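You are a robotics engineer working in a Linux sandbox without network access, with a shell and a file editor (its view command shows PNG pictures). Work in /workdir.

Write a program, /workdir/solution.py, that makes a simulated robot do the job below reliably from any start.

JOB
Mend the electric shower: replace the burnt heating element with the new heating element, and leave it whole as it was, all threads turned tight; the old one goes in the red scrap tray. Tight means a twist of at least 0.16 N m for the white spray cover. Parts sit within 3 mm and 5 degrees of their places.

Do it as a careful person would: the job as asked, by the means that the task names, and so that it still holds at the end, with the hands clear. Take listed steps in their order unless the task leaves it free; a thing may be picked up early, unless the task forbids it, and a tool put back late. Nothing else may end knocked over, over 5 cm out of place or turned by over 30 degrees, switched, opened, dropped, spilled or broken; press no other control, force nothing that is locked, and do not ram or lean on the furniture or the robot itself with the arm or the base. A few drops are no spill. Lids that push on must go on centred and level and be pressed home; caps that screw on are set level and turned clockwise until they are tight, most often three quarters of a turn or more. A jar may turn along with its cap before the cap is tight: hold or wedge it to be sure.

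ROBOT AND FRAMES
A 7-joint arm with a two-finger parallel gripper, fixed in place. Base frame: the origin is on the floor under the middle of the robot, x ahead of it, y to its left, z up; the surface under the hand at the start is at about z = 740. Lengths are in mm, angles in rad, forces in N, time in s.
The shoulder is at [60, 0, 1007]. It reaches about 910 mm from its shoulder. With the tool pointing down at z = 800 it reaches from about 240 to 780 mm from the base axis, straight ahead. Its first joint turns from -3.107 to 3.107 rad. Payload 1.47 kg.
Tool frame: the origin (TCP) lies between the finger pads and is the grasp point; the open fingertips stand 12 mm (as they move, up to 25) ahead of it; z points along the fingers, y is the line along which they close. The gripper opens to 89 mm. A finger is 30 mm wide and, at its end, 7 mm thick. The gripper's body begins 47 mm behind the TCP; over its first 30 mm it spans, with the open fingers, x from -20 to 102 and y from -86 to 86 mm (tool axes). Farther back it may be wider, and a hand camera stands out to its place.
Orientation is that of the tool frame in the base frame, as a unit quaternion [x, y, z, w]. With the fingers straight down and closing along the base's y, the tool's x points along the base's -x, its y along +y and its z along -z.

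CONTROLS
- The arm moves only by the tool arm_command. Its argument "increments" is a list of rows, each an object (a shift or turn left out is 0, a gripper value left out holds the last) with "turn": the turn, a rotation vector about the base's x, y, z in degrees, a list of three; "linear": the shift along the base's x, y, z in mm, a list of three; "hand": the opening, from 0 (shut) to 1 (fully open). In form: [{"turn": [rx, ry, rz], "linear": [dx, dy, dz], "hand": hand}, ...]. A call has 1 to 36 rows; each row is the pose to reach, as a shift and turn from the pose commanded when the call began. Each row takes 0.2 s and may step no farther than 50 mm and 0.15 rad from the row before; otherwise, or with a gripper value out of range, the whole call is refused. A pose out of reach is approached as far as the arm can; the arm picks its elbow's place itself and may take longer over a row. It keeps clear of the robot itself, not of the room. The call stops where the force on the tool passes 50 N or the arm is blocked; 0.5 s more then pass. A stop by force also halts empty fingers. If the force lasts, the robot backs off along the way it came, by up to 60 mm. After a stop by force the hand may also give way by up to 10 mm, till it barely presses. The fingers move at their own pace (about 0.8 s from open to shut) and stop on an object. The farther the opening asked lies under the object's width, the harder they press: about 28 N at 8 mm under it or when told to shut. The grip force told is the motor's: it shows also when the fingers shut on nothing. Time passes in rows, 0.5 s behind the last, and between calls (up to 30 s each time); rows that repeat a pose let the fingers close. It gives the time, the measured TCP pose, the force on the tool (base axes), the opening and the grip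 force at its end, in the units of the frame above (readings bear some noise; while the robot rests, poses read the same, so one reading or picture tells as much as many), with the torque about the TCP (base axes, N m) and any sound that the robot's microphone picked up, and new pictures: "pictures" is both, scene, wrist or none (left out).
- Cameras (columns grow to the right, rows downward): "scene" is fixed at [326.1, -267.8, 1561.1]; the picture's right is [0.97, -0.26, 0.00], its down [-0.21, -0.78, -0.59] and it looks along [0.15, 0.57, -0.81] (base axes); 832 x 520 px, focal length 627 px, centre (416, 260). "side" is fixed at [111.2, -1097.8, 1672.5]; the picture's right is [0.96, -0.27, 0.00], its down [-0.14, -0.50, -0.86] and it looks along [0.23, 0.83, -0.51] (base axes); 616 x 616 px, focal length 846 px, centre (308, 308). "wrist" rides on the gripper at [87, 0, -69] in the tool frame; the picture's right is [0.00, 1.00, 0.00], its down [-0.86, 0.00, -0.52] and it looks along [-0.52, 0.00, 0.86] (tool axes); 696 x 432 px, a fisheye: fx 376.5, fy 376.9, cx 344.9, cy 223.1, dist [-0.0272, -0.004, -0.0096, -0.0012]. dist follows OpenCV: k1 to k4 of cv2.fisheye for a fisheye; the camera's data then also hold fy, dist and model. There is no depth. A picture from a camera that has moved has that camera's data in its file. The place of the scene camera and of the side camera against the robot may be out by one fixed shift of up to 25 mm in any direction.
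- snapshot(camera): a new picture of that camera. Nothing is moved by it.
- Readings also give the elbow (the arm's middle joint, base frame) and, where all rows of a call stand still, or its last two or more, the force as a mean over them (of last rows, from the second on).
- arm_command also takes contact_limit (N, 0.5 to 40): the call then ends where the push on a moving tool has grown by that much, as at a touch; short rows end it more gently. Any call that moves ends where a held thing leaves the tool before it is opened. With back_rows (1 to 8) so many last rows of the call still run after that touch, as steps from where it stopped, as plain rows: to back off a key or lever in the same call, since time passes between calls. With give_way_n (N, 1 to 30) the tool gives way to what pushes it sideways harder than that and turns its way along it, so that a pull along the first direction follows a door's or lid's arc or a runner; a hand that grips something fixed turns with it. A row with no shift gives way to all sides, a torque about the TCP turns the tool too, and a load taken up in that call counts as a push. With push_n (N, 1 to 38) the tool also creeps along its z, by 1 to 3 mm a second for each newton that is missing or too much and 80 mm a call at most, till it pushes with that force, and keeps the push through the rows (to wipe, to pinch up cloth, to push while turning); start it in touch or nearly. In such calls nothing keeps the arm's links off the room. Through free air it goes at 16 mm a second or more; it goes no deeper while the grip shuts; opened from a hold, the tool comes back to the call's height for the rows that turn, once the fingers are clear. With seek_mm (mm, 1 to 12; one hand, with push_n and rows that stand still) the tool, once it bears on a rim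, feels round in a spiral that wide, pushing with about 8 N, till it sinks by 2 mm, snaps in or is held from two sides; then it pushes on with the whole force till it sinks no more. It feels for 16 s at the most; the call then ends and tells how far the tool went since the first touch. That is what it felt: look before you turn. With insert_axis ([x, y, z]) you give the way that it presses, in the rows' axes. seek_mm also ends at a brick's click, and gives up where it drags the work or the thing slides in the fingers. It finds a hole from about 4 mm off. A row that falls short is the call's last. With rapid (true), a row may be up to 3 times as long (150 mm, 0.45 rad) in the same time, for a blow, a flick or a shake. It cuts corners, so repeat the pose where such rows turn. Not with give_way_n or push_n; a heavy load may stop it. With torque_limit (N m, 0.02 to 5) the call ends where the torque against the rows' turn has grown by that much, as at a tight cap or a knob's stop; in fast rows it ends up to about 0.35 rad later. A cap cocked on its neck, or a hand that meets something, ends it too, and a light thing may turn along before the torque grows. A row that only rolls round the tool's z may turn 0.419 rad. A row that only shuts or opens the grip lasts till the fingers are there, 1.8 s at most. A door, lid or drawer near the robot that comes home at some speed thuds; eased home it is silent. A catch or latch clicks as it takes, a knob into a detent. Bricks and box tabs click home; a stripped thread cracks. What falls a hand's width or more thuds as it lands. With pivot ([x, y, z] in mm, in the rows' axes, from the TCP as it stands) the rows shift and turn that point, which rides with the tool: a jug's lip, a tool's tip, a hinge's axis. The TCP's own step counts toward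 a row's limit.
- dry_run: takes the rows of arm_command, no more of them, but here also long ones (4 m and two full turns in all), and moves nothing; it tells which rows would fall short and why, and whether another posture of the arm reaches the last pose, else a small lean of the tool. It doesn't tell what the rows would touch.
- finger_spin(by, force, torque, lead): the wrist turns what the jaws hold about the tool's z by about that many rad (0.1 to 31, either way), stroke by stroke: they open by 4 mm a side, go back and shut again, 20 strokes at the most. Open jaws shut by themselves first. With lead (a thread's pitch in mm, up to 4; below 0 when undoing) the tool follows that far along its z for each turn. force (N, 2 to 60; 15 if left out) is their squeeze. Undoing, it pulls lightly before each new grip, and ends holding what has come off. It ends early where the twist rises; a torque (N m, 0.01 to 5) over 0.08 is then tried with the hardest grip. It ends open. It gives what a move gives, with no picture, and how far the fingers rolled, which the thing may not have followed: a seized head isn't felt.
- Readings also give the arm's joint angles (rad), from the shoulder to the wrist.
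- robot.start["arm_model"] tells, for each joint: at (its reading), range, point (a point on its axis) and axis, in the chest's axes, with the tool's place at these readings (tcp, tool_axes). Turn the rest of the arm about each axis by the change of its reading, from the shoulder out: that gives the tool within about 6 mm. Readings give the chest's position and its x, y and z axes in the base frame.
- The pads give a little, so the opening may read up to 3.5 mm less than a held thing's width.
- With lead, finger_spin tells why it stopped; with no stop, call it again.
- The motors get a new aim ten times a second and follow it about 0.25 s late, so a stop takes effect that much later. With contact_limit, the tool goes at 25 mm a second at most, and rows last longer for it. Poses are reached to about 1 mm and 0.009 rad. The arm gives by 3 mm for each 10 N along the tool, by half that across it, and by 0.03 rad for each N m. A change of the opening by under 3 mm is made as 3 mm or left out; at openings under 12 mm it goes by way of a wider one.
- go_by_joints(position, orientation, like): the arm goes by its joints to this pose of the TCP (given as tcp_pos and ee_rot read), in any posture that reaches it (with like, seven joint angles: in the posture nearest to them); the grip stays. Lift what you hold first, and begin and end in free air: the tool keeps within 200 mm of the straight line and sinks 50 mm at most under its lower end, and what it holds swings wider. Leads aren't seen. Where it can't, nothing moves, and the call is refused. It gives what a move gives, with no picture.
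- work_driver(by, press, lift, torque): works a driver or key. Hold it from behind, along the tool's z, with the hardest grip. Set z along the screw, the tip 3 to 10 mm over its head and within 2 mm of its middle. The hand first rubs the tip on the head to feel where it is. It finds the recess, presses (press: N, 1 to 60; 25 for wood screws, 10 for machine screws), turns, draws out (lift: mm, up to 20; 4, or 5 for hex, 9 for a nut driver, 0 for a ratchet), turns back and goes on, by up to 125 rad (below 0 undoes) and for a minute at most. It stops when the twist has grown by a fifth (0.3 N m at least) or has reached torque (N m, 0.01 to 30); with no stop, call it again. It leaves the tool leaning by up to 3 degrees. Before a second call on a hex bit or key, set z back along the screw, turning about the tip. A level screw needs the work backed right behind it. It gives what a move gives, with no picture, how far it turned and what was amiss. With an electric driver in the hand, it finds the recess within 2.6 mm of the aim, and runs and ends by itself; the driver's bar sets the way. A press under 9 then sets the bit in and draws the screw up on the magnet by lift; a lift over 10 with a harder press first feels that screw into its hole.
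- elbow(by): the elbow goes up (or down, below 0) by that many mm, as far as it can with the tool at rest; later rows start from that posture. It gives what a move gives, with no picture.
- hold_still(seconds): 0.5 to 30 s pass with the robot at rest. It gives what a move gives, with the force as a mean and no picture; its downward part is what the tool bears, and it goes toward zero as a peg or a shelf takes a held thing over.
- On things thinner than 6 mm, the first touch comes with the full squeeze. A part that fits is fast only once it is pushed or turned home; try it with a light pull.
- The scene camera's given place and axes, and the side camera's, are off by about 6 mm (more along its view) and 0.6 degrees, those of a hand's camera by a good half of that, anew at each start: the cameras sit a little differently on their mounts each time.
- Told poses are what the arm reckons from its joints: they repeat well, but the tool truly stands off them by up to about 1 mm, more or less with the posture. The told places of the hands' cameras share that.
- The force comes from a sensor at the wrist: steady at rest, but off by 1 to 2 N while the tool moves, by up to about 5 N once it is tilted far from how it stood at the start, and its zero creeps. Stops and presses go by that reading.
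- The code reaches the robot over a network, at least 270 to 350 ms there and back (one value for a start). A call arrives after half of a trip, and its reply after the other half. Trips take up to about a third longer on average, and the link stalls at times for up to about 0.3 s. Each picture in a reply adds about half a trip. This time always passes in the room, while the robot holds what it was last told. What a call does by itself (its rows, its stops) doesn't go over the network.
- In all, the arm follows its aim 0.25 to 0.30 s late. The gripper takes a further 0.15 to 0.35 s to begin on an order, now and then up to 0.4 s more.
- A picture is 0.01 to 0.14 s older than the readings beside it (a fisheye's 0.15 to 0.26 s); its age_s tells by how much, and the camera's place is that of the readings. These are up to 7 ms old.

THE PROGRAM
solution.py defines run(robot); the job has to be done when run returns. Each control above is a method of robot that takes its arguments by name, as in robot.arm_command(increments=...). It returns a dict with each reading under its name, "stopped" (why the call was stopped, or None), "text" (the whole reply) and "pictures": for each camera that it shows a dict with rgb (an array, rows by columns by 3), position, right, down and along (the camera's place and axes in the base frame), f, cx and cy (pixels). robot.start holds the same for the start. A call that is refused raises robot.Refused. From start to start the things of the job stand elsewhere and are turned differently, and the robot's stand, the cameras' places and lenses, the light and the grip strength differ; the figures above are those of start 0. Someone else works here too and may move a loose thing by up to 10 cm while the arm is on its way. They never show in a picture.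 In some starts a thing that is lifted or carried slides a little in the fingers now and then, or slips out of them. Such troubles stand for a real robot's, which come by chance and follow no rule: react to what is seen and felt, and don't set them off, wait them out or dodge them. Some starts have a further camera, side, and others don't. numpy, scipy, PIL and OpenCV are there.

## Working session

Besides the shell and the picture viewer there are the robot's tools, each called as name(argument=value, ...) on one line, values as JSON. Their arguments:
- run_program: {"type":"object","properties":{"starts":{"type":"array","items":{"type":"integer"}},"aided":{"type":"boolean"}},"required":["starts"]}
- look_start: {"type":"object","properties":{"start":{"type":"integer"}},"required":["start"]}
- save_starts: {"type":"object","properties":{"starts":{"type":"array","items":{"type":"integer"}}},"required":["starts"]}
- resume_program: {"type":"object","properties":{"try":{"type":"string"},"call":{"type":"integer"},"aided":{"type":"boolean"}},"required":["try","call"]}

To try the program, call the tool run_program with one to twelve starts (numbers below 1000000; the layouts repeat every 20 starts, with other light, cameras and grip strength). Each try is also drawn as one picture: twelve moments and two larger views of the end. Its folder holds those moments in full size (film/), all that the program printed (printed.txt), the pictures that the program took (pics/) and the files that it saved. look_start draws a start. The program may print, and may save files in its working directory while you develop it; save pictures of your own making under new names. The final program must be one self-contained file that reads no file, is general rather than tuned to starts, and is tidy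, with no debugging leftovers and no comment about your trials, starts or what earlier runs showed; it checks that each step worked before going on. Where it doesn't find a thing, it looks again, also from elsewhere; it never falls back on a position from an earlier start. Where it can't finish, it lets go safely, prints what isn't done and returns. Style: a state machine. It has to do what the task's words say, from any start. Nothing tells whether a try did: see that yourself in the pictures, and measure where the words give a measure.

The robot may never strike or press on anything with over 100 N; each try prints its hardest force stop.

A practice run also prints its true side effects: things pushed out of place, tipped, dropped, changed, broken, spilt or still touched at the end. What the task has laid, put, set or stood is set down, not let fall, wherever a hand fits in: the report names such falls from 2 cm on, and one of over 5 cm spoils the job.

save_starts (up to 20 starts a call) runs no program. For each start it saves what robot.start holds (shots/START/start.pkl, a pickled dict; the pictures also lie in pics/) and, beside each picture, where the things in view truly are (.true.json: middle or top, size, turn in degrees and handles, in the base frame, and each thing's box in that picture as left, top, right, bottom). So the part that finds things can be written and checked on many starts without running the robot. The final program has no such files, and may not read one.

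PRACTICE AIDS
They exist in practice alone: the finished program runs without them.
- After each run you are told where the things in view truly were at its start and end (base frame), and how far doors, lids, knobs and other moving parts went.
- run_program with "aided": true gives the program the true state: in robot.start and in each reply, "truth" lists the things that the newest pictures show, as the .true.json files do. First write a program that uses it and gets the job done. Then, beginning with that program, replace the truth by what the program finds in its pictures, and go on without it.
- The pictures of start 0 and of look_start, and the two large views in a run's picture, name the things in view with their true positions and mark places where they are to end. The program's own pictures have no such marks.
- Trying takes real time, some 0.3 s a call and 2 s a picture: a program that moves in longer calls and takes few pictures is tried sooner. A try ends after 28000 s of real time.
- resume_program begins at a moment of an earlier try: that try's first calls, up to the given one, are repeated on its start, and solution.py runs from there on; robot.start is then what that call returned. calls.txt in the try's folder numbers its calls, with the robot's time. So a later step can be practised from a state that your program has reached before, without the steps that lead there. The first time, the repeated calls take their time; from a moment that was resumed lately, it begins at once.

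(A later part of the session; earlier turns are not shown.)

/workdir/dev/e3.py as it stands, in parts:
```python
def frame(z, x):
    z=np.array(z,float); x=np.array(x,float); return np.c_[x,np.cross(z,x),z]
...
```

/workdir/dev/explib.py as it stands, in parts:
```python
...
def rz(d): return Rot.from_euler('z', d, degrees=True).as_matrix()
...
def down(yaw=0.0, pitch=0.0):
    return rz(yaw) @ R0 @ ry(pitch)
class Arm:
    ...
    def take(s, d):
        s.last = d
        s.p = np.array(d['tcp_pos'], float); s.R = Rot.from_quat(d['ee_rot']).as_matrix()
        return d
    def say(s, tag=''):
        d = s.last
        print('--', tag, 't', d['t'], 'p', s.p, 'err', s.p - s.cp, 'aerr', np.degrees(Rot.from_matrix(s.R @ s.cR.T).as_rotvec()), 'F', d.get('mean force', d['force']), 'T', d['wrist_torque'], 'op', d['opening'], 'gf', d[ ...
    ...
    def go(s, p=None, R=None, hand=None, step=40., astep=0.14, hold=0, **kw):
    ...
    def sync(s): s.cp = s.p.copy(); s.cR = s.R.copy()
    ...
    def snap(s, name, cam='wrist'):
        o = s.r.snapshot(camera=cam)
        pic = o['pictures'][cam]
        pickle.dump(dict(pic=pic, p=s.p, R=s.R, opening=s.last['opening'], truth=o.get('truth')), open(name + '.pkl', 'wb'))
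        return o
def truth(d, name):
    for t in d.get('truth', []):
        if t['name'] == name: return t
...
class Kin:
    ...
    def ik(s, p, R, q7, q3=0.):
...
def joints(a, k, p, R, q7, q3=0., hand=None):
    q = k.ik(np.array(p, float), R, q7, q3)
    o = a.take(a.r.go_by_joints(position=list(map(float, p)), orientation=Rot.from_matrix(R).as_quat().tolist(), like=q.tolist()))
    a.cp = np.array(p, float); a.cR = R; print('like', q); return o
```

View /workdir/tmp/c.png

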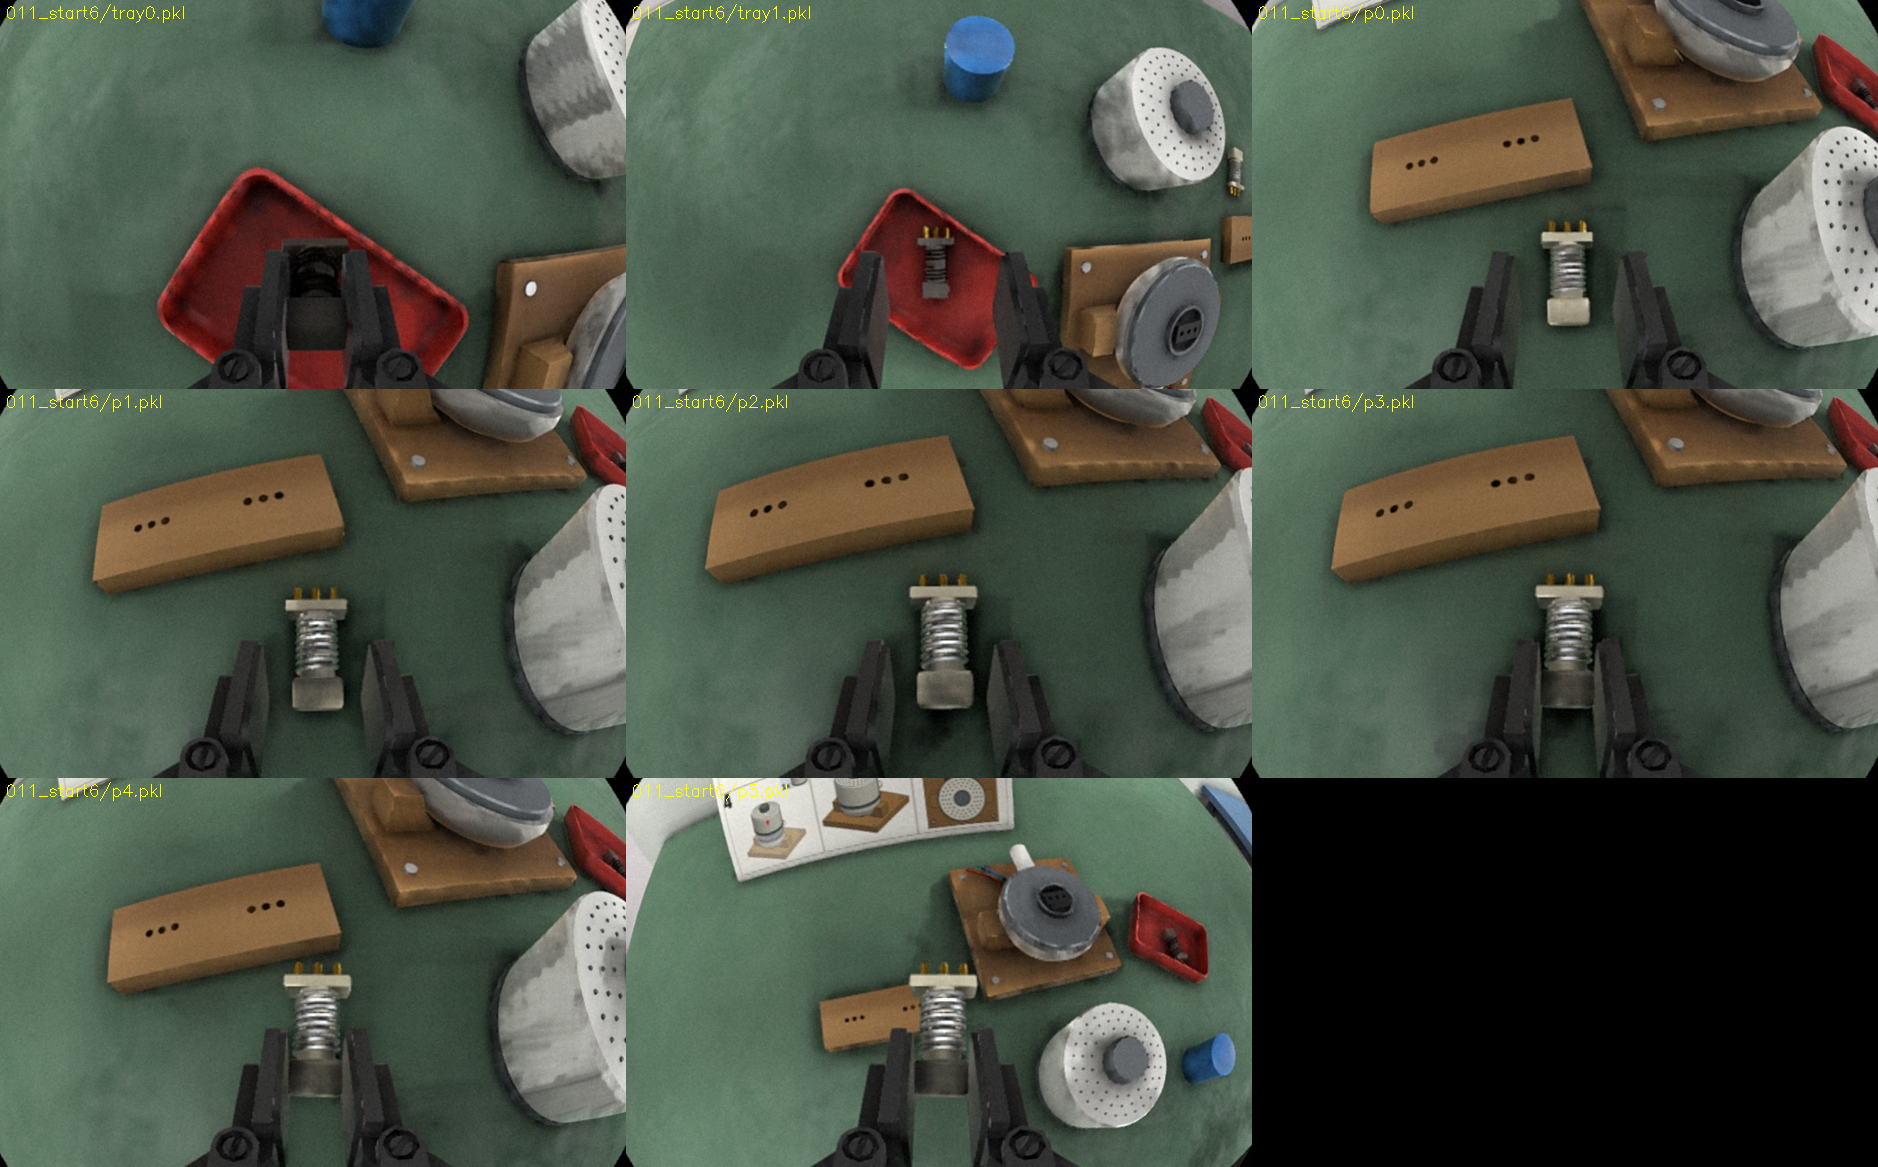

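```bash
cd /workdir/dev; sed -n '1,9p' e3.py > e4.py; cat >> e4.py <<'E'
def run(robot):
    a = Arm(robot); k=Kin(robot.start)
    b=np.radians(35); R=frame([np.sin(b),0,-np.cos(b)],[-np.cos(b),0,-np.sin(b)])
    p=np.array([570,250,819.])-R@[19.1,0,60.4]
    w=np.degrees(Rot.from_matrix(R@a.R.T).as_rotvec()); print(w)
    print(robot.dry_run(increments=[dict(linear=(p+[0,0,90]-a.p).tolist(),turn=w.tolist())])['text'])
    def tr(tag,p,R,like=None):
        try:
            kw=dict(like=list(map(float,like))) if like is not None else {}
            a.take(robot.go_by_joints(position=list(map(float,p)),orientation=Rot.from_matrix(R).as_quat().tolist(),**kw)); a.sync(); a.say(tag); return True
        except robot.Refused as e: print(tag,'refused',e)
    q=k.ik(p+[0,0,90],R,-2.2,0)
    if not tr('nolike',p+[0,0,90],R):
      if not tr('high',p+[0,0,160],R,q):
        tr('roll90',a.p,a.R@rz(-90))
        tr('roll90',a.p,a.R@rz(-90))
        tr('again',p+[0,0,90],R,q)
    a.cp=p+[0,0,90]; a.cR=R
    if np.linalg.norm(a.p-a.cp)>80: return
    a.sync()
    o=a.snap('i0'); print(truth(o,'new heating element'))
    a.go(p+[0,0,25],R,hold=2); a.say(); o=a.snap('i1'); print(truth(o,'new heating element'))
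    a.go(p+[0,0,6],hold=2); a.say(); o=a.snap('i2'); print(truth(o,'new heating element'))
    o=a.snap('i2s','scene')
E
cat explib.py e4.py > ../solution.py
```

```text
(no output)
```

resume_program(try="011_start6", call=139, aided=true)

```text
start 6: the program crashed; ended at 304 s after 0 calls; force stops 0; side effects: shower element is still touched; picture: runs/012_start6/film.png
truly, at the start (base frame, mm): new heating element middle [434.0, 400.0, 749.0], turned -102.0 degrees; white spray cover middle [570.0, 250.0, 850.0], turned -90.0 degrees; red scrap tray top [527.0, 59.0, 744.0], turned -125.0 degrees; red scrap tray middle [527.0, 59.0, 754.0], turned -125.0 degrees
truly, at the end (base frame, mm): new heating element middle [435.0, 400.0, 948.0], turned -103.0 degrees; blue chamber cup middle [359.0, 89.0, 771.0], turned -90.0 degrees; white spray cover middle [401.0, 249.0, 787.0], turned 130.0 degrees; burnt heating element middle [512.0, 58.0, 753.0], turned -90.0 degrees; red scrap tray top [526.0, 60.0, 744.0], turned -125.0 degrees; element board middle [510.0, 440.0, 749.0], turned -90.0 degrees; red scrap tray middle [526.0, 60.0, 754.0], turned -125.0 degrees
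Traceback (most recent call last):
  File "solution.py", line 90
    def run(robot):
    ^^^
IndentationError: expected an indented block after function definition on line 89
```

```bash
cd /workdir/dev; sed -i '9d' e4.py; head -12 e4.py; cat explib.py e4.py > ../solution.py; python3 -m py_compile ../solution.py
```

```text
def frame(z, x):
    z=np.array(z,float); x=np.array(x,float); return np.c_[x,np.cross(z,x),z]
def best(k,p,R):
    out=[]
    for q7 in (-2.2,0,2.2):
        q=k.ik(np.array(p,float),R,q7,0.)
        if q is not None and (q>k.lim[:,0]).all() and (q<k.lim[:,1]).all(): out.append((np.abs(q[[4,6]]).max(),q7))
    return min(out)[1]
def run(robot):
    a = Arm(robot); k=Kin(robot.start)
    b=np.radians(35); R=frame([np.sin(b),0,-np.cos(b)],[-np.cos(b),0,-np.sin(b)])
    p=np.array([570,250,819.])-R@[19.1,0,60.4]
```

resume_program(try="011_start6", call=139, aided=true)

```text
start 6: the program ran to its end; ended at 316 s after 8 calls; force stops 0; side effects: shower element is still touched; picture: runs/013_start6/film.png
truly, at the start (base frame, mm): new heating element middle [434.0, 400.0, 749.0], turned -102.0 degrees; white spray cover middle [570.0, 250.0, 850.0], turned -90.0 degrees; red scrap tray top [527.0, 59.0, 744.0], turned -125.0 degrees; red scrap tray middle [527.0, 59.0, 754.0], turned -125.0 degrees
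truly, at the end (base frame, mm): new heating element middle [572.0, 250.0, 854.0], turned 90.0 degrees; blue chamber cup middle [359.0, 89.0, 771.0], turned -90.0 degrees; white spray cover middle [401.0, 249.0, 787.0], turned 130.0 degrees; burnt heating element middle [512.0, 58.0, 753.0], turned -90.0 degrees; red scrap tray top [526.0, 60.0, 744.0], turned -125.0 degrees; red scrap tray middle [526.0, 60.0, 754.0], turned -125.0 degrees; element board middle [510.0, 440.0, 749.0], turned -90.0 degrees; leaflet middle [853.0, 424.0, 873.0], turned -91.0 degrees
[ 121.08  -12.76 -121.11]
every row is in reach
-- nolike t 310.4 p [551.1 250.2 968.9] err [0. 0. 0.] aerr [0. 0. 0.] F [-0.5, 0.7, -0.1] T [-0.1, -0.06, -0.05] op 20.0 gf 27.8 q [-0.4, -0.009, 0.918, 2.241, -0.688, 0.452, -2.065] STOP None 
{'name': 'new heating element', 'centre': [572.0, 250.0, 937.0], 'size': [26.0, 18.0, 54.0], 'yaw': 90.0, 'tilt': 2, 'foot_top_z': [909.0, 964.0]}
--  t 312.5 p [550.8 250.5 905.1] err [-0.2   0.5   0.67] aerr [0.  0.2 0. ] F [-0.21, 0.75, -0.51] T [-0.1, -0.09, -0.04] op 20.0 gf 27.2 q [-0.414, 0.202, 0.937, 2.238, -1.143, 0.468, -1.7] STOP None 
{'name': 'new heating element', 'centre': [572.0, 250.0, 873.0], 'size': [26.0, 18.0, 54.0], 'yaw': 90.0, 'tilt': 2, 'foot_top_z': [845.0, 900.0]}
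--  t 314.4 p [551.4 249.9 885.8] err [ 0.4  -0.1   0.37] aerr [0.  0.2 0. ] F [-0.22, 0.33, -0.1] T [-0.07, -0.05, -0.03] op 20.0 gf 27.4 q [-0.372, 0.258, 0.894, 2.232, -1.257, 0.475, -1.611] STOP None 
{'name': 'new heating element', 'centre': [572.0, 250.0, 854.0], 'size': [26.0, 18.0, 54.0], 'yaw': 90.0, 'tilt': 2, 'foot_top_z': [826.0, 881.0]}
```

```bash
cd /workdir/dev; python3 mont.py ../runs/013_start6/{i0,i1,i2}.pkl -c 3 -s 0.9 -o ../tmp/b.png;  python3 mont.py ../runs/013_start6/{i1,i2}.pkl -c 2 -s 5 -r 260 130 440 300 -o ../tmp/c.png -g 1.8; python3 -c "
import cv2,numpy as np
a=cv2.imread('/workdir/tmp/b.png');b=cv2.imread('/workdir/tmp/c.png');W=max(a.shape[1],b.shape[1])
cv2.imwrite('/workdir/tmp/a.png',np.vstack([cv2.copyMakeBorder(i,0,0,0,W-i.shape[1],0) for i in (a,b)]))"; cat ../runs/013_start6/calls.txt | tail -9
```

```text
139 303.9 s snapshot
140 304.4 s dry_run
141 310.4 s go_by_joints
142 310.7 s snapshot
143 312.5 s arm_command
144 312.8 s snapshot
145 314.4 s arm_command
146 314.8 s snapshot
147 315.2 s snapshot
```

View /workdir/tmp/a.png

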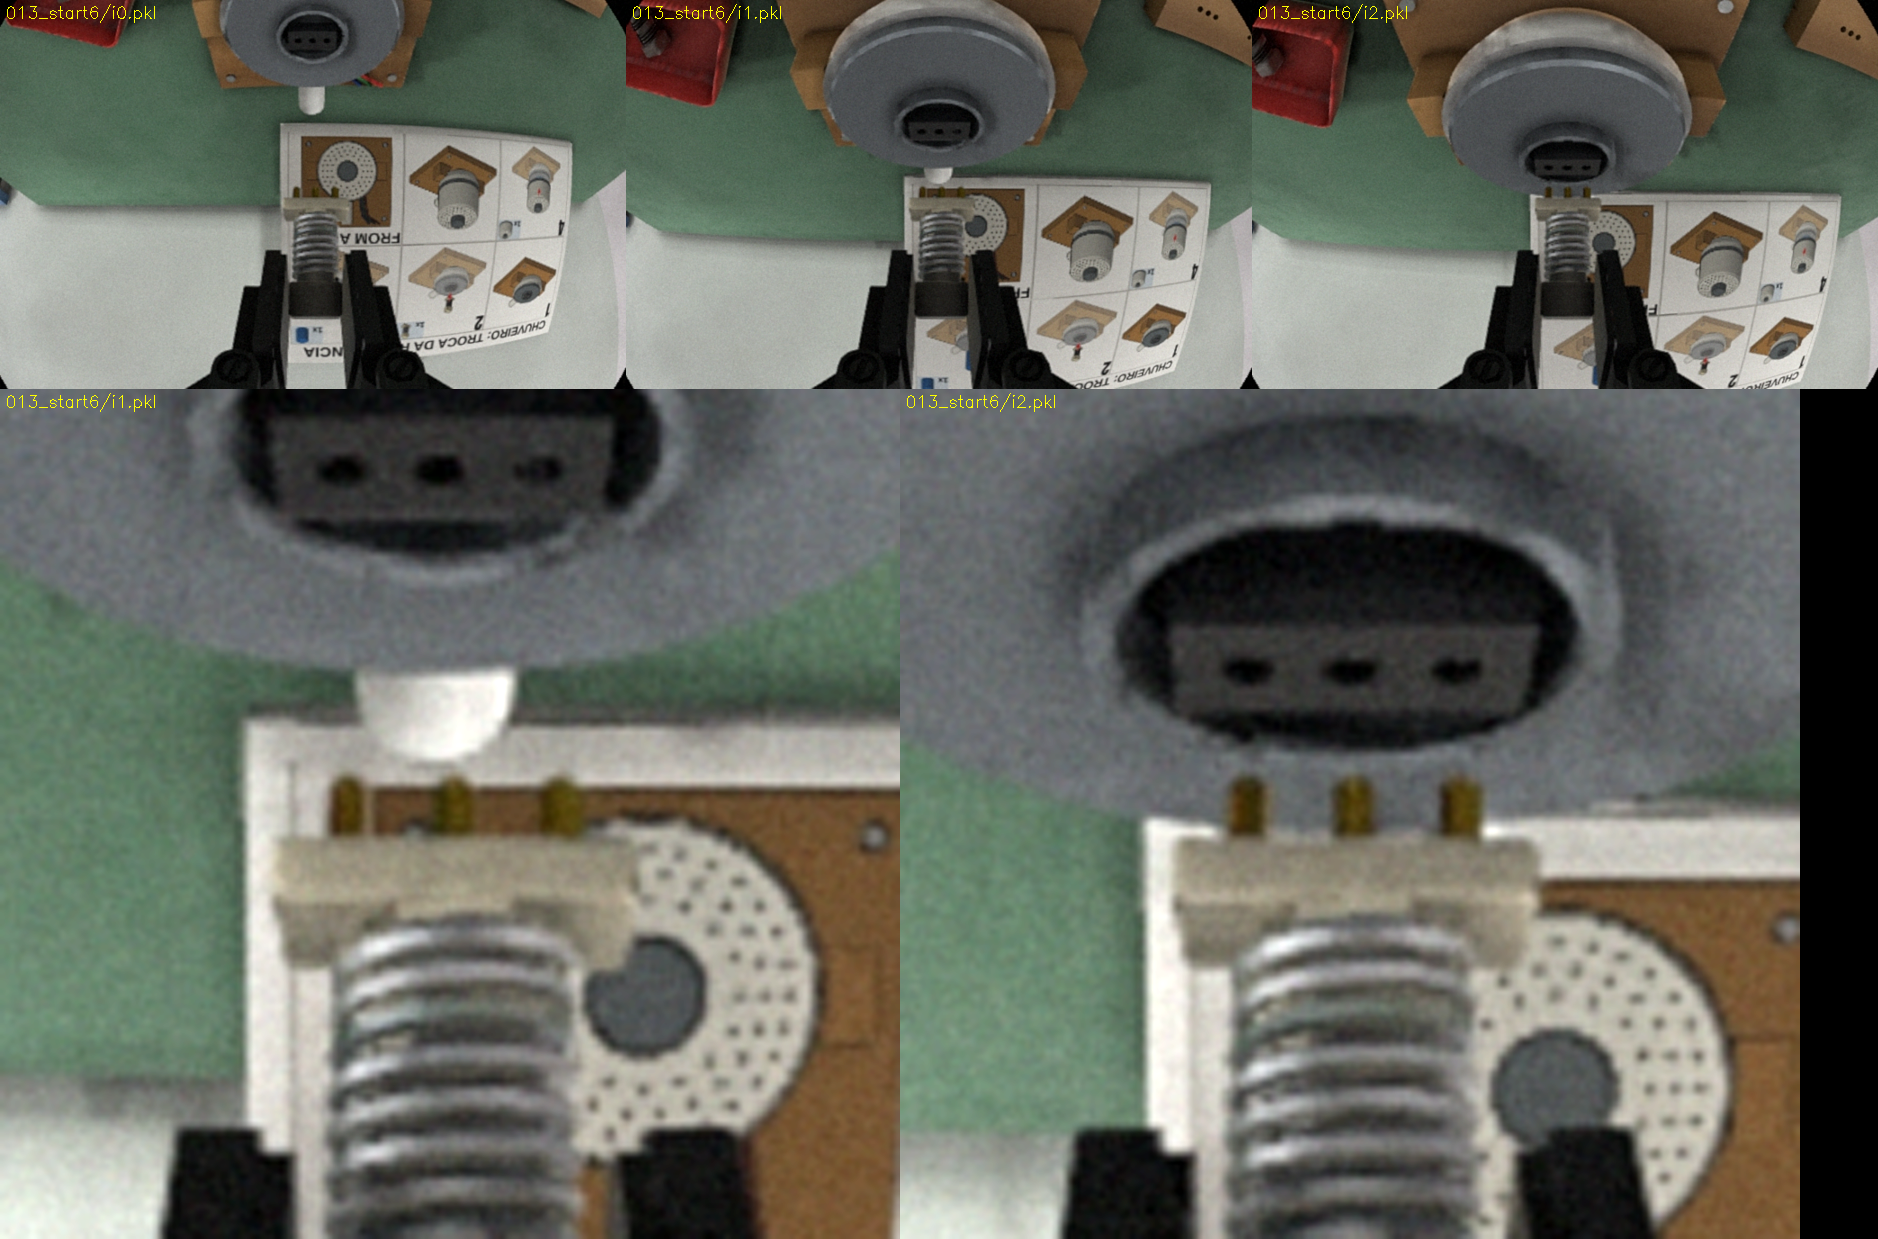

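```bash
cd /workdir/dev; sed -n '1,8p' e3.py > e5.py; cat >> e5.py <<'E'
def run(robot):
    a = Arm(robot)
    p0=a.cp.copy()
    for i,dx in enumerate([0,-1,-2,-3,-4]):
        a.go(p0+[dx,0,-4]); 
        o=a.go(p0+[dx,0,-13],contact_limit=2.5,step=3,hold=0); a.say(f'tap {dx}'); o=a.snap(f'tap{i}'); print(truth(o,'new heating element'))
        if a.p[2]<p0[2]-10: break
        a.go(a.cp+[0,0,3])
    for i in range(9):
        a.go(a.cp+[0,0,-1],hold=2); a.say('push'); o=a.snap(f'push{i}'); print(truth(o,'new heating element'))
        if a.last['mean force'][2]>20: break
E
cat explib.py e5.py > ../solution.py; python3 -m py_compile ../solution.py
```

```text
(no output)
```

resume_program(try="013_start6", call=147, aided=true)

```text
start 6: the program ran to its end; ended at 349 s after 33 calls; force stops 0; side effects: shower element is still touched; picture: runs/014_start6/film.png
truly, at the start (base frame, mm): new heating element middle [434.0, 400.0, 749.0], turned -102.0 degrees; white spray cover middle [570.0, 250.0, 850.0], turned -90.0 degrees; red scrap tray top [527.0, 59.0, 744.0], turned -125.0 degrees; red scrap tray middle [527.0, 59.0, 754.0], turned -125.0 degrees
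truly, at the end (base frame, mm): new heating element middle [570.0, 250.0, 839.0], turned 90.0 degrees; blue chamber cup middle [359.0, 89.0, 771.0], turned -90.0 degrees; white spray cover middle [401.0, 249.0, 787.0], turned 130.0 degrees; burnt heating element middle [512.0, 58.0, 753.0], turned -90.0 degrees; red scrap tray top [526.0, 60.0, 744.0], turned -125.0 degrees; red scrap tray middle [526.0, 60.0, 754.0], turned -125.0 degrees; element board middle [510.0, 440.0, 749.0], turned -90.0 degrees; leaflet middle [853.0, 424.0, 873.0], turned -91.0 degrees
, 867.0]}
-- push t 336.3 p [548.9 250.1 871.2] err [ 0.3 -0.1  1.4] aerr [-0.   -0.22  0.  ] F [-0.64, 0.23, 5.08] T [-0.1, -0.04, -0.03] op 20.0 gf 28.1 q [-0.335, 0.288, 0.857, 2.236, -1.337, 0.476, -1.536] STOP None 
{'name': 'new heating element', 'centre': [570.0, 250.0, 839.0], 'size': [26.0, 18.0, 54.0], 'yaw': 90.0, 'tilt': 2, 'foot_top_z': [812.0, 867.0]}
-- push t 338.2 p [548.9 250.1 871.2] err [ 0.3 -0.1  2.4] aerr [ 0.11 -0.22  0.03] F [-0.58, 0.32, 5.07] T [-0.12, -0.05, -0.05] op 20.0 gf 27.8 q [-0.335, 0.288, 0.857, 2.236, -1.337, 0.476, -1.536] STOP None 
{'name': 'new heating element', 'centre': [570.0, 250.0, 839.0], 'size': [26.0, 18.0, 54.0], 'yaw': 90.0, 'tilt': 2, 'foot_top_z': [812.0, 867.0]}
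-- push t 340.1 p [548.9 250.3 871.1] err [0.3 0.1 3.3] aerr [-0.   -0.22  0.  ] F [-1.59, -0.2, 7.11] T [-0.14, 0.01, -0.06] op 20.0 gf 28.1 q [-0.333, 0.288, 0.857, 2.234, -1.337, 0.478, -1.534] STOP None 
{'name': 'new heating element', 'centre': [570.0, 250.0, 839.0], 'size': [26.0, 18.0, 54.0], 'yaw': 90.0, 'tilt': 2, 'foot_top_z': [812.0, 867.0]}
-- push t 342.1 p [548.8 250.1 871.2] err [ 0.2 -0.1  4.4] aerr [-0.   -0.36  0.  ] F [-0.8, 0.46, 7.92] T [-0.16, -0.08, -0.08] op 20.0 gf 27.8 q [-0.332, 0.288, 0.855, 2.236, -1.347, 0.475, -1.525] STOP None 
{'name': 'new heating element', 'centre': [570.0, 250.0, 839.0], 'size': [26.0, 18.0, 54.0], 'yaw': 90.0, 'tilt': 2, 'foot_top_z': [812.0, 867.0]}
-- push t 344.0 p [549.  250.3 871.1] err [0.4 0.1 5.3] aerr [-0.   -0.25  0.  ] F [-3.63, 0.0, 11.0] T [-0.18, 0.0, -0.1] op 20.0 gf 28.4 q [-0.332, 0.29, 0.855, 2.234, -1.342, 0.478, -1.531] STOP None 
{'name': 'new heating element', 'centre': [570.0, 250.0, 839.0], 'size': [26.0, 18.0, 54.0], 'yaw': 90.0, 'tilt': 2, 'foot_top_z': [812.0, 866.0]}
-- push t 345.9 p [548.8 250.2 871. ] err [0.2 0.  6.2] aerr [-0.03 -0.47  0.11] F [-3.29, 0.43, 11.93] T [-0.19, -0.1, -0.1] op 20.0 gf 28.1 q [-0.332, 0.288, 0.853, 2.236, -1.351, 0.475, -1.524] STOP None 
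{'name': 'new heating element', 'centre': [570.0, 250.0, 839.0], 'size': [26.0, 18.0, 54.0], 'yaw': 90.0, 'tilt': 2, 'foot_top_z': [812.0, 866.0]}
-- push t 347.9 p [548.8 250.3 870.9] err [0.2 0.1 7.1] aerr [-0.03 -0.58  0.11] F [-3.54, 0.02, 13.54] T [-0.2, -0.09, -0.12] op 20.0 gf 28.5 q [-0.33, 0.288, 0.852, 2.236, -1.356, 0.475, -1.52] STOP None 
{'name': 'new heating element', 'centre': [570.0, 250.0, 839.0], 'size': [26.0, 18.0, 54.0], 'yaw': 90.0, 'tilt': 2, 'foot_top_z': [812.0, 866.0]}
```

```bash
cd /workdir/dev; head -14 ../runs/014_start6/printed.txt | cut -c1-250; ls ../runs/014_start6; python3 mont.py ../runs/014_start6/tap*.pkl ../runs/014_start6/push{0,8}.pkl -c 3 -s 4 -r 280 150 420 260 -o ../tmp/a.png -g 2.2; tail -3 ../runs/014_start6/calls.txt
```

```text
-- tap 0 t 317.9 p [551.7 250.2 878.3] err [0. 0. 0.] aerr [0. 0. 0.] F [-0.8, 0.4, 1.1] T [-0.11, -0.03, -0.06] op 20.0 gf 27.7 q [-0.354, 0.279, 0.878, 2.229, -1.297, 0.48, -1.578] STOP stopped in row 3: the force on the tool changed by as much as 
{'name': 'new heating element', 'centre': [572.0, 250.0, 846.0], 'size': [26.0, 18.0, 54.0], 'yaw': 90.0, 'tilt': 2, 'foot_top_z': [819.0, 873.0]}
-- tap -1 t 322.1 p [549.5 249.8 877.7] err [0. 0. 0.] aerr [0. 0. 0.] F [-0.4, 0.5, 0.0] T [-0.09, -0.05, -0.04] op 20.0 gf 28.2 q [-0.353, 0.274, 0.874, 2.236, -1.299, 0.475, -1.571] STOP stopped in row 3: the force on the tool changed by as much a
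{'name': 'new heating element', 'centre': [570.0, 250.0, 845.0], 'size': [26.0, 18.0, 54.0], 'yaw': 90.0, 'tilt': 1, 'foot_top_z': [818.0, 873.0]}
-- tap -2 t 326.2 p [550.  251.  878.2] err [0. 0. 0.] aerr [0. 0. 0.] F [-0.9, 0.7, 0.9] T [-0.12, -0.05, -0.05] op 20.0 gf 28.1 q [-0.349, 0.276, 0.873, 2.232, -1.295, 0.476, -1.574] STOP stopped in row 3: the force on the tool changed by as much a
{'name': 'new heating element', 'centre': [571.0, 251.0, 846.0], 'size': [26.0, 18.0, 54.0], 'yaw': 90.0, 'tilt': 1, 'foot_top_z': [819.0, 873.0]}
-- tap -3 t 330.4 p [548.7 249.6 873. ] err [ 0.1 -0.6  0.2] aerr [ 0.11 -0.    0.03] F [-0.6, 0.9, 0.3] T [-0.03, -0.03, -0.01] op 20.0 gf 27.5 q [-0.342, 0.283, 0.862, 2.238, -1.321, 0.471, -1.552] STOP None 
{'name': 'new heating element', 'centre': [570.0, 249.0, 841.0], 'size': [26.0, 18.0, 54.0], 'yaw': 90.0, 'tilt': 1, 'foot_top_z': [813.0, 868.0]}
-- push t 332.4 p [548.9 249.9 871.6] err [ 0.3 -0.3 -0.2] aerr [ 0.11 -0.    0.03] F [-0.47, 0.78, 0.42] T [-0.04, -0.01, -0.01] op 20.0 gf 27.9 q [-0.339, 0.286, 0.859, 2.236, -1.328, 0.475, -1.546] STOP None 
{'name': 'new heating element', 'centre': [570.0, 249.0, 840.0], 'size': [26.0, 18.0, 54.0], 'yaw': 90.0, 'tilt': 1, 'foot_top_z': [812.0, 867.0]}
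-- push t 334.3 p [549.  250.  871.3] err [ 0.4 -0.2  0.5] aerr [ 0.11 -0.11  0.03] F [-0.56, 0.43, 2.42] T [-0.08, 0.01, -0.04] op 20.0 gf 27.6 q [-0.337, 0.288, 0.859, 2.236, -1.332, 0.475, -1.541] STOP None 
{'name': 'new heating element', 'centre': [570.0, 249.0, 839.0], 'size': [26.0, 18.0, 54.0], 'yaw': 90.0, 'tilt': 1, 'foot_top_z': [812.0, 867.0]}
-- push t 336.3 p [548.9 250.1 871.2] err [ 0.3 -0.1  1.4] aerr [-0.   -0.22  0.  ] F [-0.64, 0.23, 5.08] T [-0.1, -0.04, -0.03] op 20.0 gf 28.1 q [-0.335, 0.288, 0.857, 2.236, -1.337, 0.476, -1.536] STOP None 
{'name': 'new heating element', 'centre': [570.0, 250.0, 839.0], 'size': [26.0, 18.0, 54.0], 'yaw': 90.0, 'tilt': 2, 'foot_top_z': [812.0, 867.0]}
calls.txt
film
film.png
pics
printed.txt
push0.pkl
push1.pkl
push2.pkl
push3.pkl
push4.pkl
push5.pkl
push6.pkl
push7.pkl
push8.pkl
solution.py
tap0.pkl
tap1.pkl
tap2.pkl
tap3.pkl
178 346.3 s snapshot
179 347.9 s arm_command
180 348.3 s snapshot
```

View /workdir/tmp/a.png

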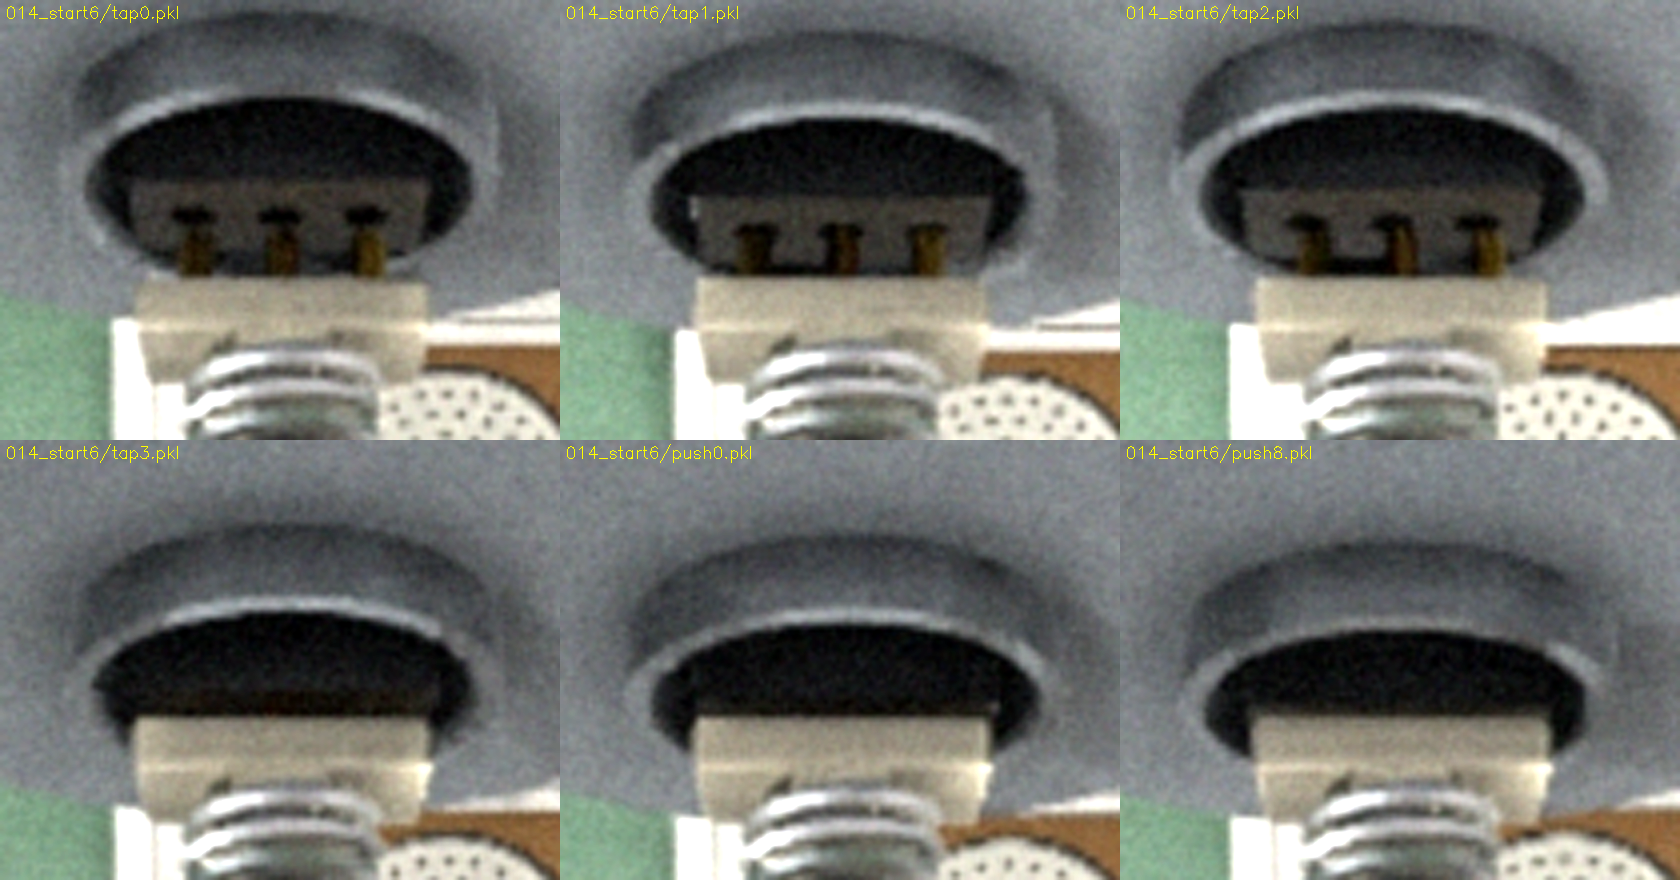

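```bash
cd /workdir/dev; sed -n '1,8p' e3.py > e6.py; cat >> e6.py <<'E'
def run(robot):
    a = Arm(robot); k=Kin(robot.start)
    def T(n,cam='wrist',name='x'):
        o=a.snap(name,cam); t=truth(o,n); print('   ',t and (t['centre'],t['yaw'],t['tilt'],t['foot_top_z']))
    E='new heating element'
    a.go(a.cp+[0,0,6],hold=2); a.say('relax'); T(E)
    a.go(hand=45,hold=2); a.sync(); a.say('open'); T(E)
    a.go(a.cp-a.R[:,2]*40+[0,0,30]); T(E,name='rel')
    a.go(a.cp+[0,0,40])
    joints(a,k,[570,250,960],down(180),0.); a.say()
    a.go([570,250,900],hand=0,hold=2); T(E,name='top')
    a.go([570,250,880],contact_limit=2); a.say('touch'); T(E)
    for i in range(10):
        a.go(a.cp+[0,0,-1],hold=2); a.say('push'); T(E)
        if a.last['mean force'][2]>28: break
    a.go([570,250,960],hand=89); a.sync(); a.go([570,250,960]); T(E,name='seated')
    C='blue chamber cup'
    a.go([359,89,940]); T(C,name='cupabove')
    a.go([359,89,830],hand=75); a.go([359,89,795],contact_limit=8,hold=2); a.say('at cup'); T(C,name='cup0')
    a.go(hand=0,hold=2); a.say('grip'); T(C,name='cup1')
    a.go([359,89,945],hold=2); T(C,name='cup2'); a.go([570,250,945],hold=2); a.say(); T(C,name='cup3')
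    a.go([570,250,885],hold=2,contact_limit=5); a.say(); T(C,name='cup4')
    a.go([570,250,860],contact_limit=3); a.say('touch'); T(C,name='cup5')
    for i in range(14):
        a.go(a.cp+[0,0,-1],hold=2); a.say('push'); T(C)
        if a.last['mean force'][2]>35: break
E
cat explib.py e6.py > ../solution.py; python3 -m py_compile ../solution.py
```

```text
(no output)
```

resume_program(try="014_start6", call=180, aided=true)

```text
start 6: the program ran to its end; ended at 438 s after 78 calls; force stops 0; side effects: shower cup is still touched; picture: runs/015_start6/film.png
truly, at the start (base frame, mm): new heating element middle [434.0, 400.0, 749.0], turned -102.0 degrees; white spray cover middle [570.0, 250.0, 850.0], turned -90.0 degrees; red scrap tray top [527.0, 59.0, 744.0], turned -125.0 degrees; red scrap tray middle [527.0, 59.0, 754.0], turned -125.0 degrees
truly, at the end (base frame, mm): new heating element middle [570.0, 250.0, 839.0], turned 91.0 degrees; blue chamber cup middle [571.0, 250.0, 842.0], turned -83.0 degrees; white spray cover middle [401.0, 249.0, 787.0], turned 130.0 degrees; burnt heating element middle [512.0, 58.0, 753.0], turned -90.0 degrees; red scrap tray top [526.0, 60.0, 744.0], turned -125.0 degrees; red scrap tray middle [526.0, 60.0, 754.0], turned -125.0 degrees; element board middle [510.0, 440.0, 749.0], turned -90.0 degrees; leaflet middle [853.0, 424.0, 873.0], turned -91.0 degrees
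11 -0.   -0.  ] F [-1.15, -0.83, 4.24] T [0.0, -0.06, 0.01] op 49.1 gf 27.1 q [0.419, 0.429, 0.042, 1.773, -0.019, 0.937, 0.464] STOP None 
    ([570.0, 250.0, 842.0], -83.0, 0, [811.0, 873.0])
-- push t 425.4 p [570.3 250.  865. ] err [1.4 0.4 3.1] aerr [-0.11 -0.   -0.  ] F [-2.04, -1.29, 5.84] T [-0.01, 0.01, 0.0] op 49.1 gf 26.9 q [0.419, 0.431, 0.042, 1.772, -0.019, 0.939, 0.464] STOP None 
    ([570.0, 250.0, 842.0], -83.0, 0, [811.0, 873.0])
-- push t 427.4 p [570.2 249.9 865. ] err [1.3 0.3 4.1] aerr [ 0.   -0.11 -0.  ] F [-1.26, -0.75, 6.82] T [0.02, -0.04, 0.01] op 49.1 gf 26.9 q [0.417, 0.429, 0.042, 1.775, -0.019, 0.935, 0.464] STOP None 
    ([570.0, 250.0, 842.0], -83.0, 0, [811.0, 873.0])
-- push t 429.3 p [570.2 250.  865. ] err [1.3 0.4 5.1] aerr [-0.11 -0.23 -0.12] F [-1.16, -1.59, 8.15] T [-0.03, 0.0, 0.01] op 49.1 gf 27.3 q [0.419, 0.429, 0.042, 1.775, -0.021, 0.934, 0.466] STOP None 
    ([570.0, 250.0, 842.0], -83.0, 0, [811.0, 873.0])
-- push t 431.2 p [570.3 249.9 864.9] err [1.4 0.3 6. ] aerr [ 0.   -0.23 -0.  ] F [-2.36, -1.34, 9.69] T [0.01, -0.02, 0.01] op 49.1 gf 27.2 q [0.417, 0.429, 0.042, 1.775, -0.019, 0.934, 0.464] STOP None 
    ([570.0, 250.0, 842.0], -83.0, 0, [811.0, 873.0])
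-- push t 433.2 p [570.3 250.  864.9] err [1.4 0.4 7. ] aerr [-0.11 -0.23 -0.12] F [-2.63, -2.3, 11.13] T [-0.06, 0.03, 0.01] op 49.1 gf 26.4 q [0.419, 0.429, 0.042, 1.775, -0.021, 0.934, 0.468] STOP None 
    ([570.0, 250.0, 842.0], -83.0, 0, [811.0, 873.0])
-- SHORT t: 435.1 | tcp_pos: [570.5, 249.9, 864.9] | ee_rot: [1.0, 0.002, 0.002, -0.002] | force: [-4.1, -2.3, 12.9] | mean force: [-3.9, -2.16, 12.8] | wrist_torque: [-0.02, 0.03, 0.01] | opening: 49.1 | grasp_force: 26.9 | joint angles: [0.419, 0.429, 0.042, 1.775, -0.021, 0.934, 0.464] | elbow: [214.0, 70.8, 1251.0] | joints allow a turn about the tool's z of: [3.142, -4.014] | chest position: [-0.4, -0.0, 1007.0] | chest axes: [[1.0, 0.0, 0.0003], [0.0, 1.0, 0.0001], [-0.0003, -0.0001, 1.0]]
-- push t 435.1 p [570.5 249.9 864.9] err [0. 0. 0.] aerr [0. 0. 0.] F [-3.9, -2.16, 12.8] T [-0.02, 0.03, 0.01] op 49.1 gf 26.9 q [0.419, 0.429, 0.042, 1.775, -0.021, 0.934, 0.464] STOP None 
    ([571.0, 250.0, 842.0], -83.0, 0, [811.0, 873.0])
-- push t 437.0 p [570.5 250.  864.9] err [0.  0.1 1. ] aerr [-0.11 -0.11 -0.12] F [-4.25, -3.1, 14.34] T [-0.06, 0.03, 0.01] op 49.1 gf 27.4 q [0.419, 0.431, 0.042, 1.775, -0.021, 0.932, 0.468] STOP None 
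    ([571.0, 250.0, 842.0], -83.0, 0, [811.0, 873.0])
```

```bash
cd /workdir/dev; sed -e 's/aerr \[[^]]*\]//; s/ q \[[^]]*\]//' ../runs/015_start6/printed.txt | cut -c1-190 | paste -sd' ' | sed 's/ -- /\n/g'; tail -3 ../runs/015_start6/calls.txt
```

```text
-- relax t 349.9 p [548.8 249.9 871.2] err [ 0.1 -0.4 -5.5]  F [-0.4, 0.81, 5.34] T [-0.14, -0.02, -0.06] op 20.0 gf 27.4 STOP None      ([570.0, 250.0, 839.0], 90.0, 1, [812.0, 867.0])
open t 352.9 p [548.7 249.9 871.5] err [0. 0. 0.]  F [-0.39, 0.56, 1.02] T [-0.08, -0.01, -0.04] op 44.8 gf 0.1 STOP None      ([570.0, 250.0, 839.0], 91.0, 0, [812.0, 866.0])     ([570.0, 250.0, 839.0], 91.0, 0, [812.0, 866.0]) like [0.46 0.34 0.   1.63 0.   1.18 0.46]
 t 360.3 p [570.5 249.9 960.2] err [ 0.5 -0.1  0.2]  F [0.0, 0.0, -0.4] T [0.01, -0.02, 0.0] op 44.8 gf 0.0 STOP None      ([570.0, 250.0, 839.0], 91.0, 0, [812.0, 866.0])
touch t 364.7 p [569.8 249.8 888.2] err [0. 0. 0.]  F [0.0, 0.4, 1.3] T [-0.04, -0.02, 0.0] op 0.0 gf 22.1 STOP stopped in row 1: the force on the tool changed by as much as was asked; th     ([570.0, 250.0, 839.0], 91.0, 0, [812.0, 866.0])
push t 366.6 p [569.8 249.8 888.1] err [0.  0.  0.9]  F [-0.27, 0.34, 2.18] T [-0.03, 0.0, 0.0] op 0.0 gf 21.1 STOP None      ([570.0, 250.0, 839.0], 91.0, 0, [812.0, 866.0])
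push t 368.5 p [570.  249.9 888.1] err [0.2 0.1 1.9]  F [-0.62, 0.17, 3.86] T [-0.07, 0.0, 0.0] op 0.0 gf 20.6 STOP None      ([570.0, 250.0, 839.0], 91.0, 0, [812.0, 866.0])
push t 370.5 p [570.5 250.3 888. ] err [0.7 0.5 2.8]  F [-1.0, 0.11, 5.27] T [-0.1, 0.02, 0.0] op 0.0 gf 19.9 STOP None      ([570.0, 250.0, 839.0], 91.0, 0, [812.0, 866.0])
push t 372.5 p [570.9 250.5 888. ] err [1.1 0.7 3.8]  F [-1.62, -0.29, 6.87] T [-0.09, 0.02, 0.0] op 0.0 gf 20.9 STOP None      ([571.0, 250.0, 839.0], 91.0, 0, [812.0, 866.0])
push t 374.5 p [570.7 250.4 888. ] err [0.9 0.6 4.8]  F [-1.56, -0.16, 8.17] T [-0.05, 0.08, 0.0] op 0.0 gf 22.1 STOP None      ([570.0, 250.0, 839.0], 91.0, 0, [812.0, 866.0])
push t 376.5 p [570.7 250.5 888. ] err [0.9 0.7 5.8]  F [-1.78, -0.24, 9.55] T [-0.07, 0.09, -0.01] op 0.0 gf 22.2 STOP None      ([570.0, 250.0, 839.0], 91.0, 0, [812.0, 866.0])
push t 378.4 p [570.8 250.6 887.9] err [1.  0.8 6.7]  F [-2.16, -0.48, 10.96] T [-0.08, 0.07, 0.0] op 0.0 gf 21.9 STOP None      ([571.0, 250.0, 839.0], 91.0, 0, [812.0, 866.0])
push t 380.4 p [571.2 250.6 888. ] err [1.4 0.8 7.8]  F [-2.57, -0.74, 12.37] T [-0.11, 0.12, 0.0] op 0.0 gf 22.1 STOP None      ([571.0, 250.0, 839.0], 91.0, 1, [812.0, 866.0])
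SHORT t: 382.3 | tcp_pos: [571.7, 250.9, 888.0] | ee_rot: [1.0, 0.002, 0.003, -0.003] | force: [-2.7, -0.8, 13.6] | mean force: [-2.78, -1.02, 13.57] | wrist_torque: [-0.12, 0.14, 0.0] | 
push t 382.3 p [571.7 250.9 888. ] err [0. 0. 0.]  F [-2.78, -1.02, 13.57] T [-0.12, 0.14, 0.0] op 0.0 gf 20.6 STOP None      ([571.0, 250.0, 839.0], 91.0, 1, [812.0, 866.0])
push t 384.2 p [571.7 250.8 887.9] err [ 0.  -0.1  0.9]  F [-2.77, -1.09, 14.75] T [-0.07, 0.12, 0.0] op 0.0 gf 20.0 STOP None      ([571.0, 250.0, 839.0], 91.0, 1, [812.0, 866.0])
SHORT t: 386.5 | tcp_pos: [568.8, 249.1, 950.7] | ee_rot: [1.0, 0.002, 0.001, -0.002] | force: [0.2, 0.3, -0.4] | wrist_torque: [-0.04, 0.02, 0.0] | opening: 88.3 | grasp_force: 0.0 | joi     ([570.0, 250.0, 839.0], 91.0, 0, [812.0, 866.0])     ([359.0, 89.0, 771.0], -90.0, 0, [740.0, 802.0])
at cup t 395.1 p [358.6  88.7 795. ] err [-0.4 -0.3  0. ]  F [-0.21, -0.3, 0.19] T [0.04, -0.06, 0.0] op 74.5 gf 0.1 STOP None      ([359.0, 89.0, 771.0], -90.0, 0, [740.0, 802.0])
grip t 397.6 p [358.7  88.6 795.1] err [-0.3 -0.4  0.1]  F [-0.29, -0.31, 0.27] T [0.01, -0.05, 0.01] op 49.7 gf 28.1 STOP None      ([359.0, 89.0, 771.0], -90.0, 0, [740.0, 802.0])     ([358.0, 89.0, 921.0], -83.0, 0, [890.0, 952.0])
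 t 403.3 p [569.5 250.7 945.2] err [-0.5  0.7  0.2]  F [0.06, 0.04, -0.38] T [0.0, -0.05, 0.0] op 49.1 gf 27.5 STOP None      ([569.0, 250.0, 922.0], -83.0, 0, [891.0, 953.0])
 t 407.5 p [569.5 250.4 884.8] err [-0.5  0.4 -0.2]  F [-0.16, 0.22, -0.29] T [-0.04, -0.07, 0.0] op 49.1 gf 26.9 STOP None      ([569.0, 251.0, 862.0], -83.0, 0, [831.0, 893.0])
touch t 409.7 p [568.9 249.6 869.9] err [0. 0. 0.]  F [-0.4, -0.1, -0.6] T [0.01, -0.06, 0.0] op 49.1 gf 26.7 STOP stopped in row 1: the force on the tool changed by as much as was asked;     ([570.0, 250.0, 847.0], -83.0, 0, [816.0, 878.0])
push t 411.7 p [569.5 250.2 868.5] err [ 0.6  0.6 -0.4]  F [-0.01, -0.04, -0.21] T [-0.01, -0.04, 0.01] op 49.1 gf 27.1 STOP None      ([570.0, 250.0, 846.0], -83.0, 0, [815.0, 877.0])
push t 413.6 p [569.7 250.  867.6] err [ 0.8  0.4 -0.3]  F [-0.01, -0.46, -0.36] T [0.05, -0.02, 0.01] op 49.1 gf 26.8 STOP None      ([570.0, 250.0, 845.0], -83.0, 0, [814.0, 876.0])
push t 415.5 p [570.  250.  866.4] err [ 1.1  0.4 -0.5]  F [-0.31, -0.74, -0.26] T [0.03, -0.11, 0.01] op 49.1 gf 26.9 STOP None      ([570.0, 250.0, 844.0], -83.0, 0, [812.0, 875.0])
push t 417.5 p [569.8 249.9 865.2] err [ 0.9  0.3 -0.7]  F [-0.3, -0.93, -0.1] T [0.07, -0.09, 0.01] op 49.1 gf 27.2 STOP None      ([570.0, 250.0, 843.0], -83.0, 0, [811.0, 874.0])
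push t 419.5 p [569.8 249.9 865.3] err [0.9 0.3 0.4]  F [-0.42, -0.59, -0.04] T [0.04, -0.08, 0.01] op 49.1 gf 27.2 STOP None      ([570.0, 250.0, 843.0], -83.0, 0, [811.0, 874.0])
push t 421.4 p [569.9 249.9 865. ] err [1.  0.3 1.1]  F [-0.54, -0.66, 1.52] T [0.06, -0.07, 0.0] op 49.1 gf 27.1 STOP None      ([570.0, 250.0, 842.0], -83.0, 0, [811.0, 873.0])
push t 423.4 p [570.1 250.  864.9] err [1.2 0.4 2. ]  F [-1.15, -0.83, 4.24] T [0.0, -0.06, 0.01] op 49.1 gf 27.1 STOP None      ([570.0, 250.0, 842.0], -83.0, 0, [811.0, 873.0])
push t 425.4 p [570.3 250.  865. ] err [1.4 0.4 3.1]  F [-2.04, -1.29, 5.84] T [-0.01, 0.01, 0.0] op 49.1 gf 26.9 STOP None      ([570.0, 250.0, 842.0], -83.0, 0, [811.0, 873.0])
push t 427.4 p [570.2 249.9 865. ] err [1.3 0.3 4.1]  F [-1.26, -0.75, 6.82] T [0.02, -0.04, 0.01] op 49.1 gf 26.9 STOP None      ([570.0, 250.0, 842.0], -83.0, 0, [811.0, 873.0])
push t 429.3 p [570.2 250.  865. ] err [1.3 0.4 5.1]  F [-1.16, -1.59, 8.15] T [-0.03, 0.0, 0.01] op 49.1 gf 27.3 STOP None      ([570.0, 250.0, 842.0], -83.0, 0, [811.0, 873.0])
push t 431.2 p [570.3 249.9 864.9] err [1.4 0.3 6. ]  F [-2.36, -1.34, 9.69] T [0.01, -0.02, 0.01] op 49.1 gf 27.2 STOP None      ([570.0, 250.0, 842.0], -83.0, 0, [811.0, 873.0])
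push t 433.2 p [570.3 250.  864.9] err [1.4 0.4 7. ]  F [-2.63, -2.3, 11.13] T [-0.06, 0.03, 0.01] op 49.1 gf 26.4 STOP None      ([570.0, 250.0, 842.0], -83.0, 0, [811.0, 873.0])
SHORT t: 435.1 | tcp_pos: [570.5, 249.9, 864.9] | ee_rot: [1.0, 0.002, 0.002, -0.002] | force: [-4.1, -2.3, 12.9] | mean force: [-3.9, -2.16, 12.8] | wrist_torque: [-0.02, 0.03, 0.01] | o
push t 435.1 p [570.5 249.9 864.9] err [0. 0. 0.]  F [-3.9, -2.16, 12.8] T [-0.02, 0.03, 0.01] op 49.1 gf 26.9 STOP None      ([571.0, 250.0, 842.0], -83.0, 0, [811.0, 873.0])
push t 437.0 p [570.5 250.  864.9] err [0.  0.1 1. ]  F [-4.25, -3.1, 14.34] T [-0.06, 0.03, 0.01] op 49.1 gf 27.4 STOP None      ([571.0, 250.0, 842.0], -83.0, 0, [811.0, 873.0])
256 435.4 s snapshot
257 437.0 s arm_command
258 437.3 s snapshot
```

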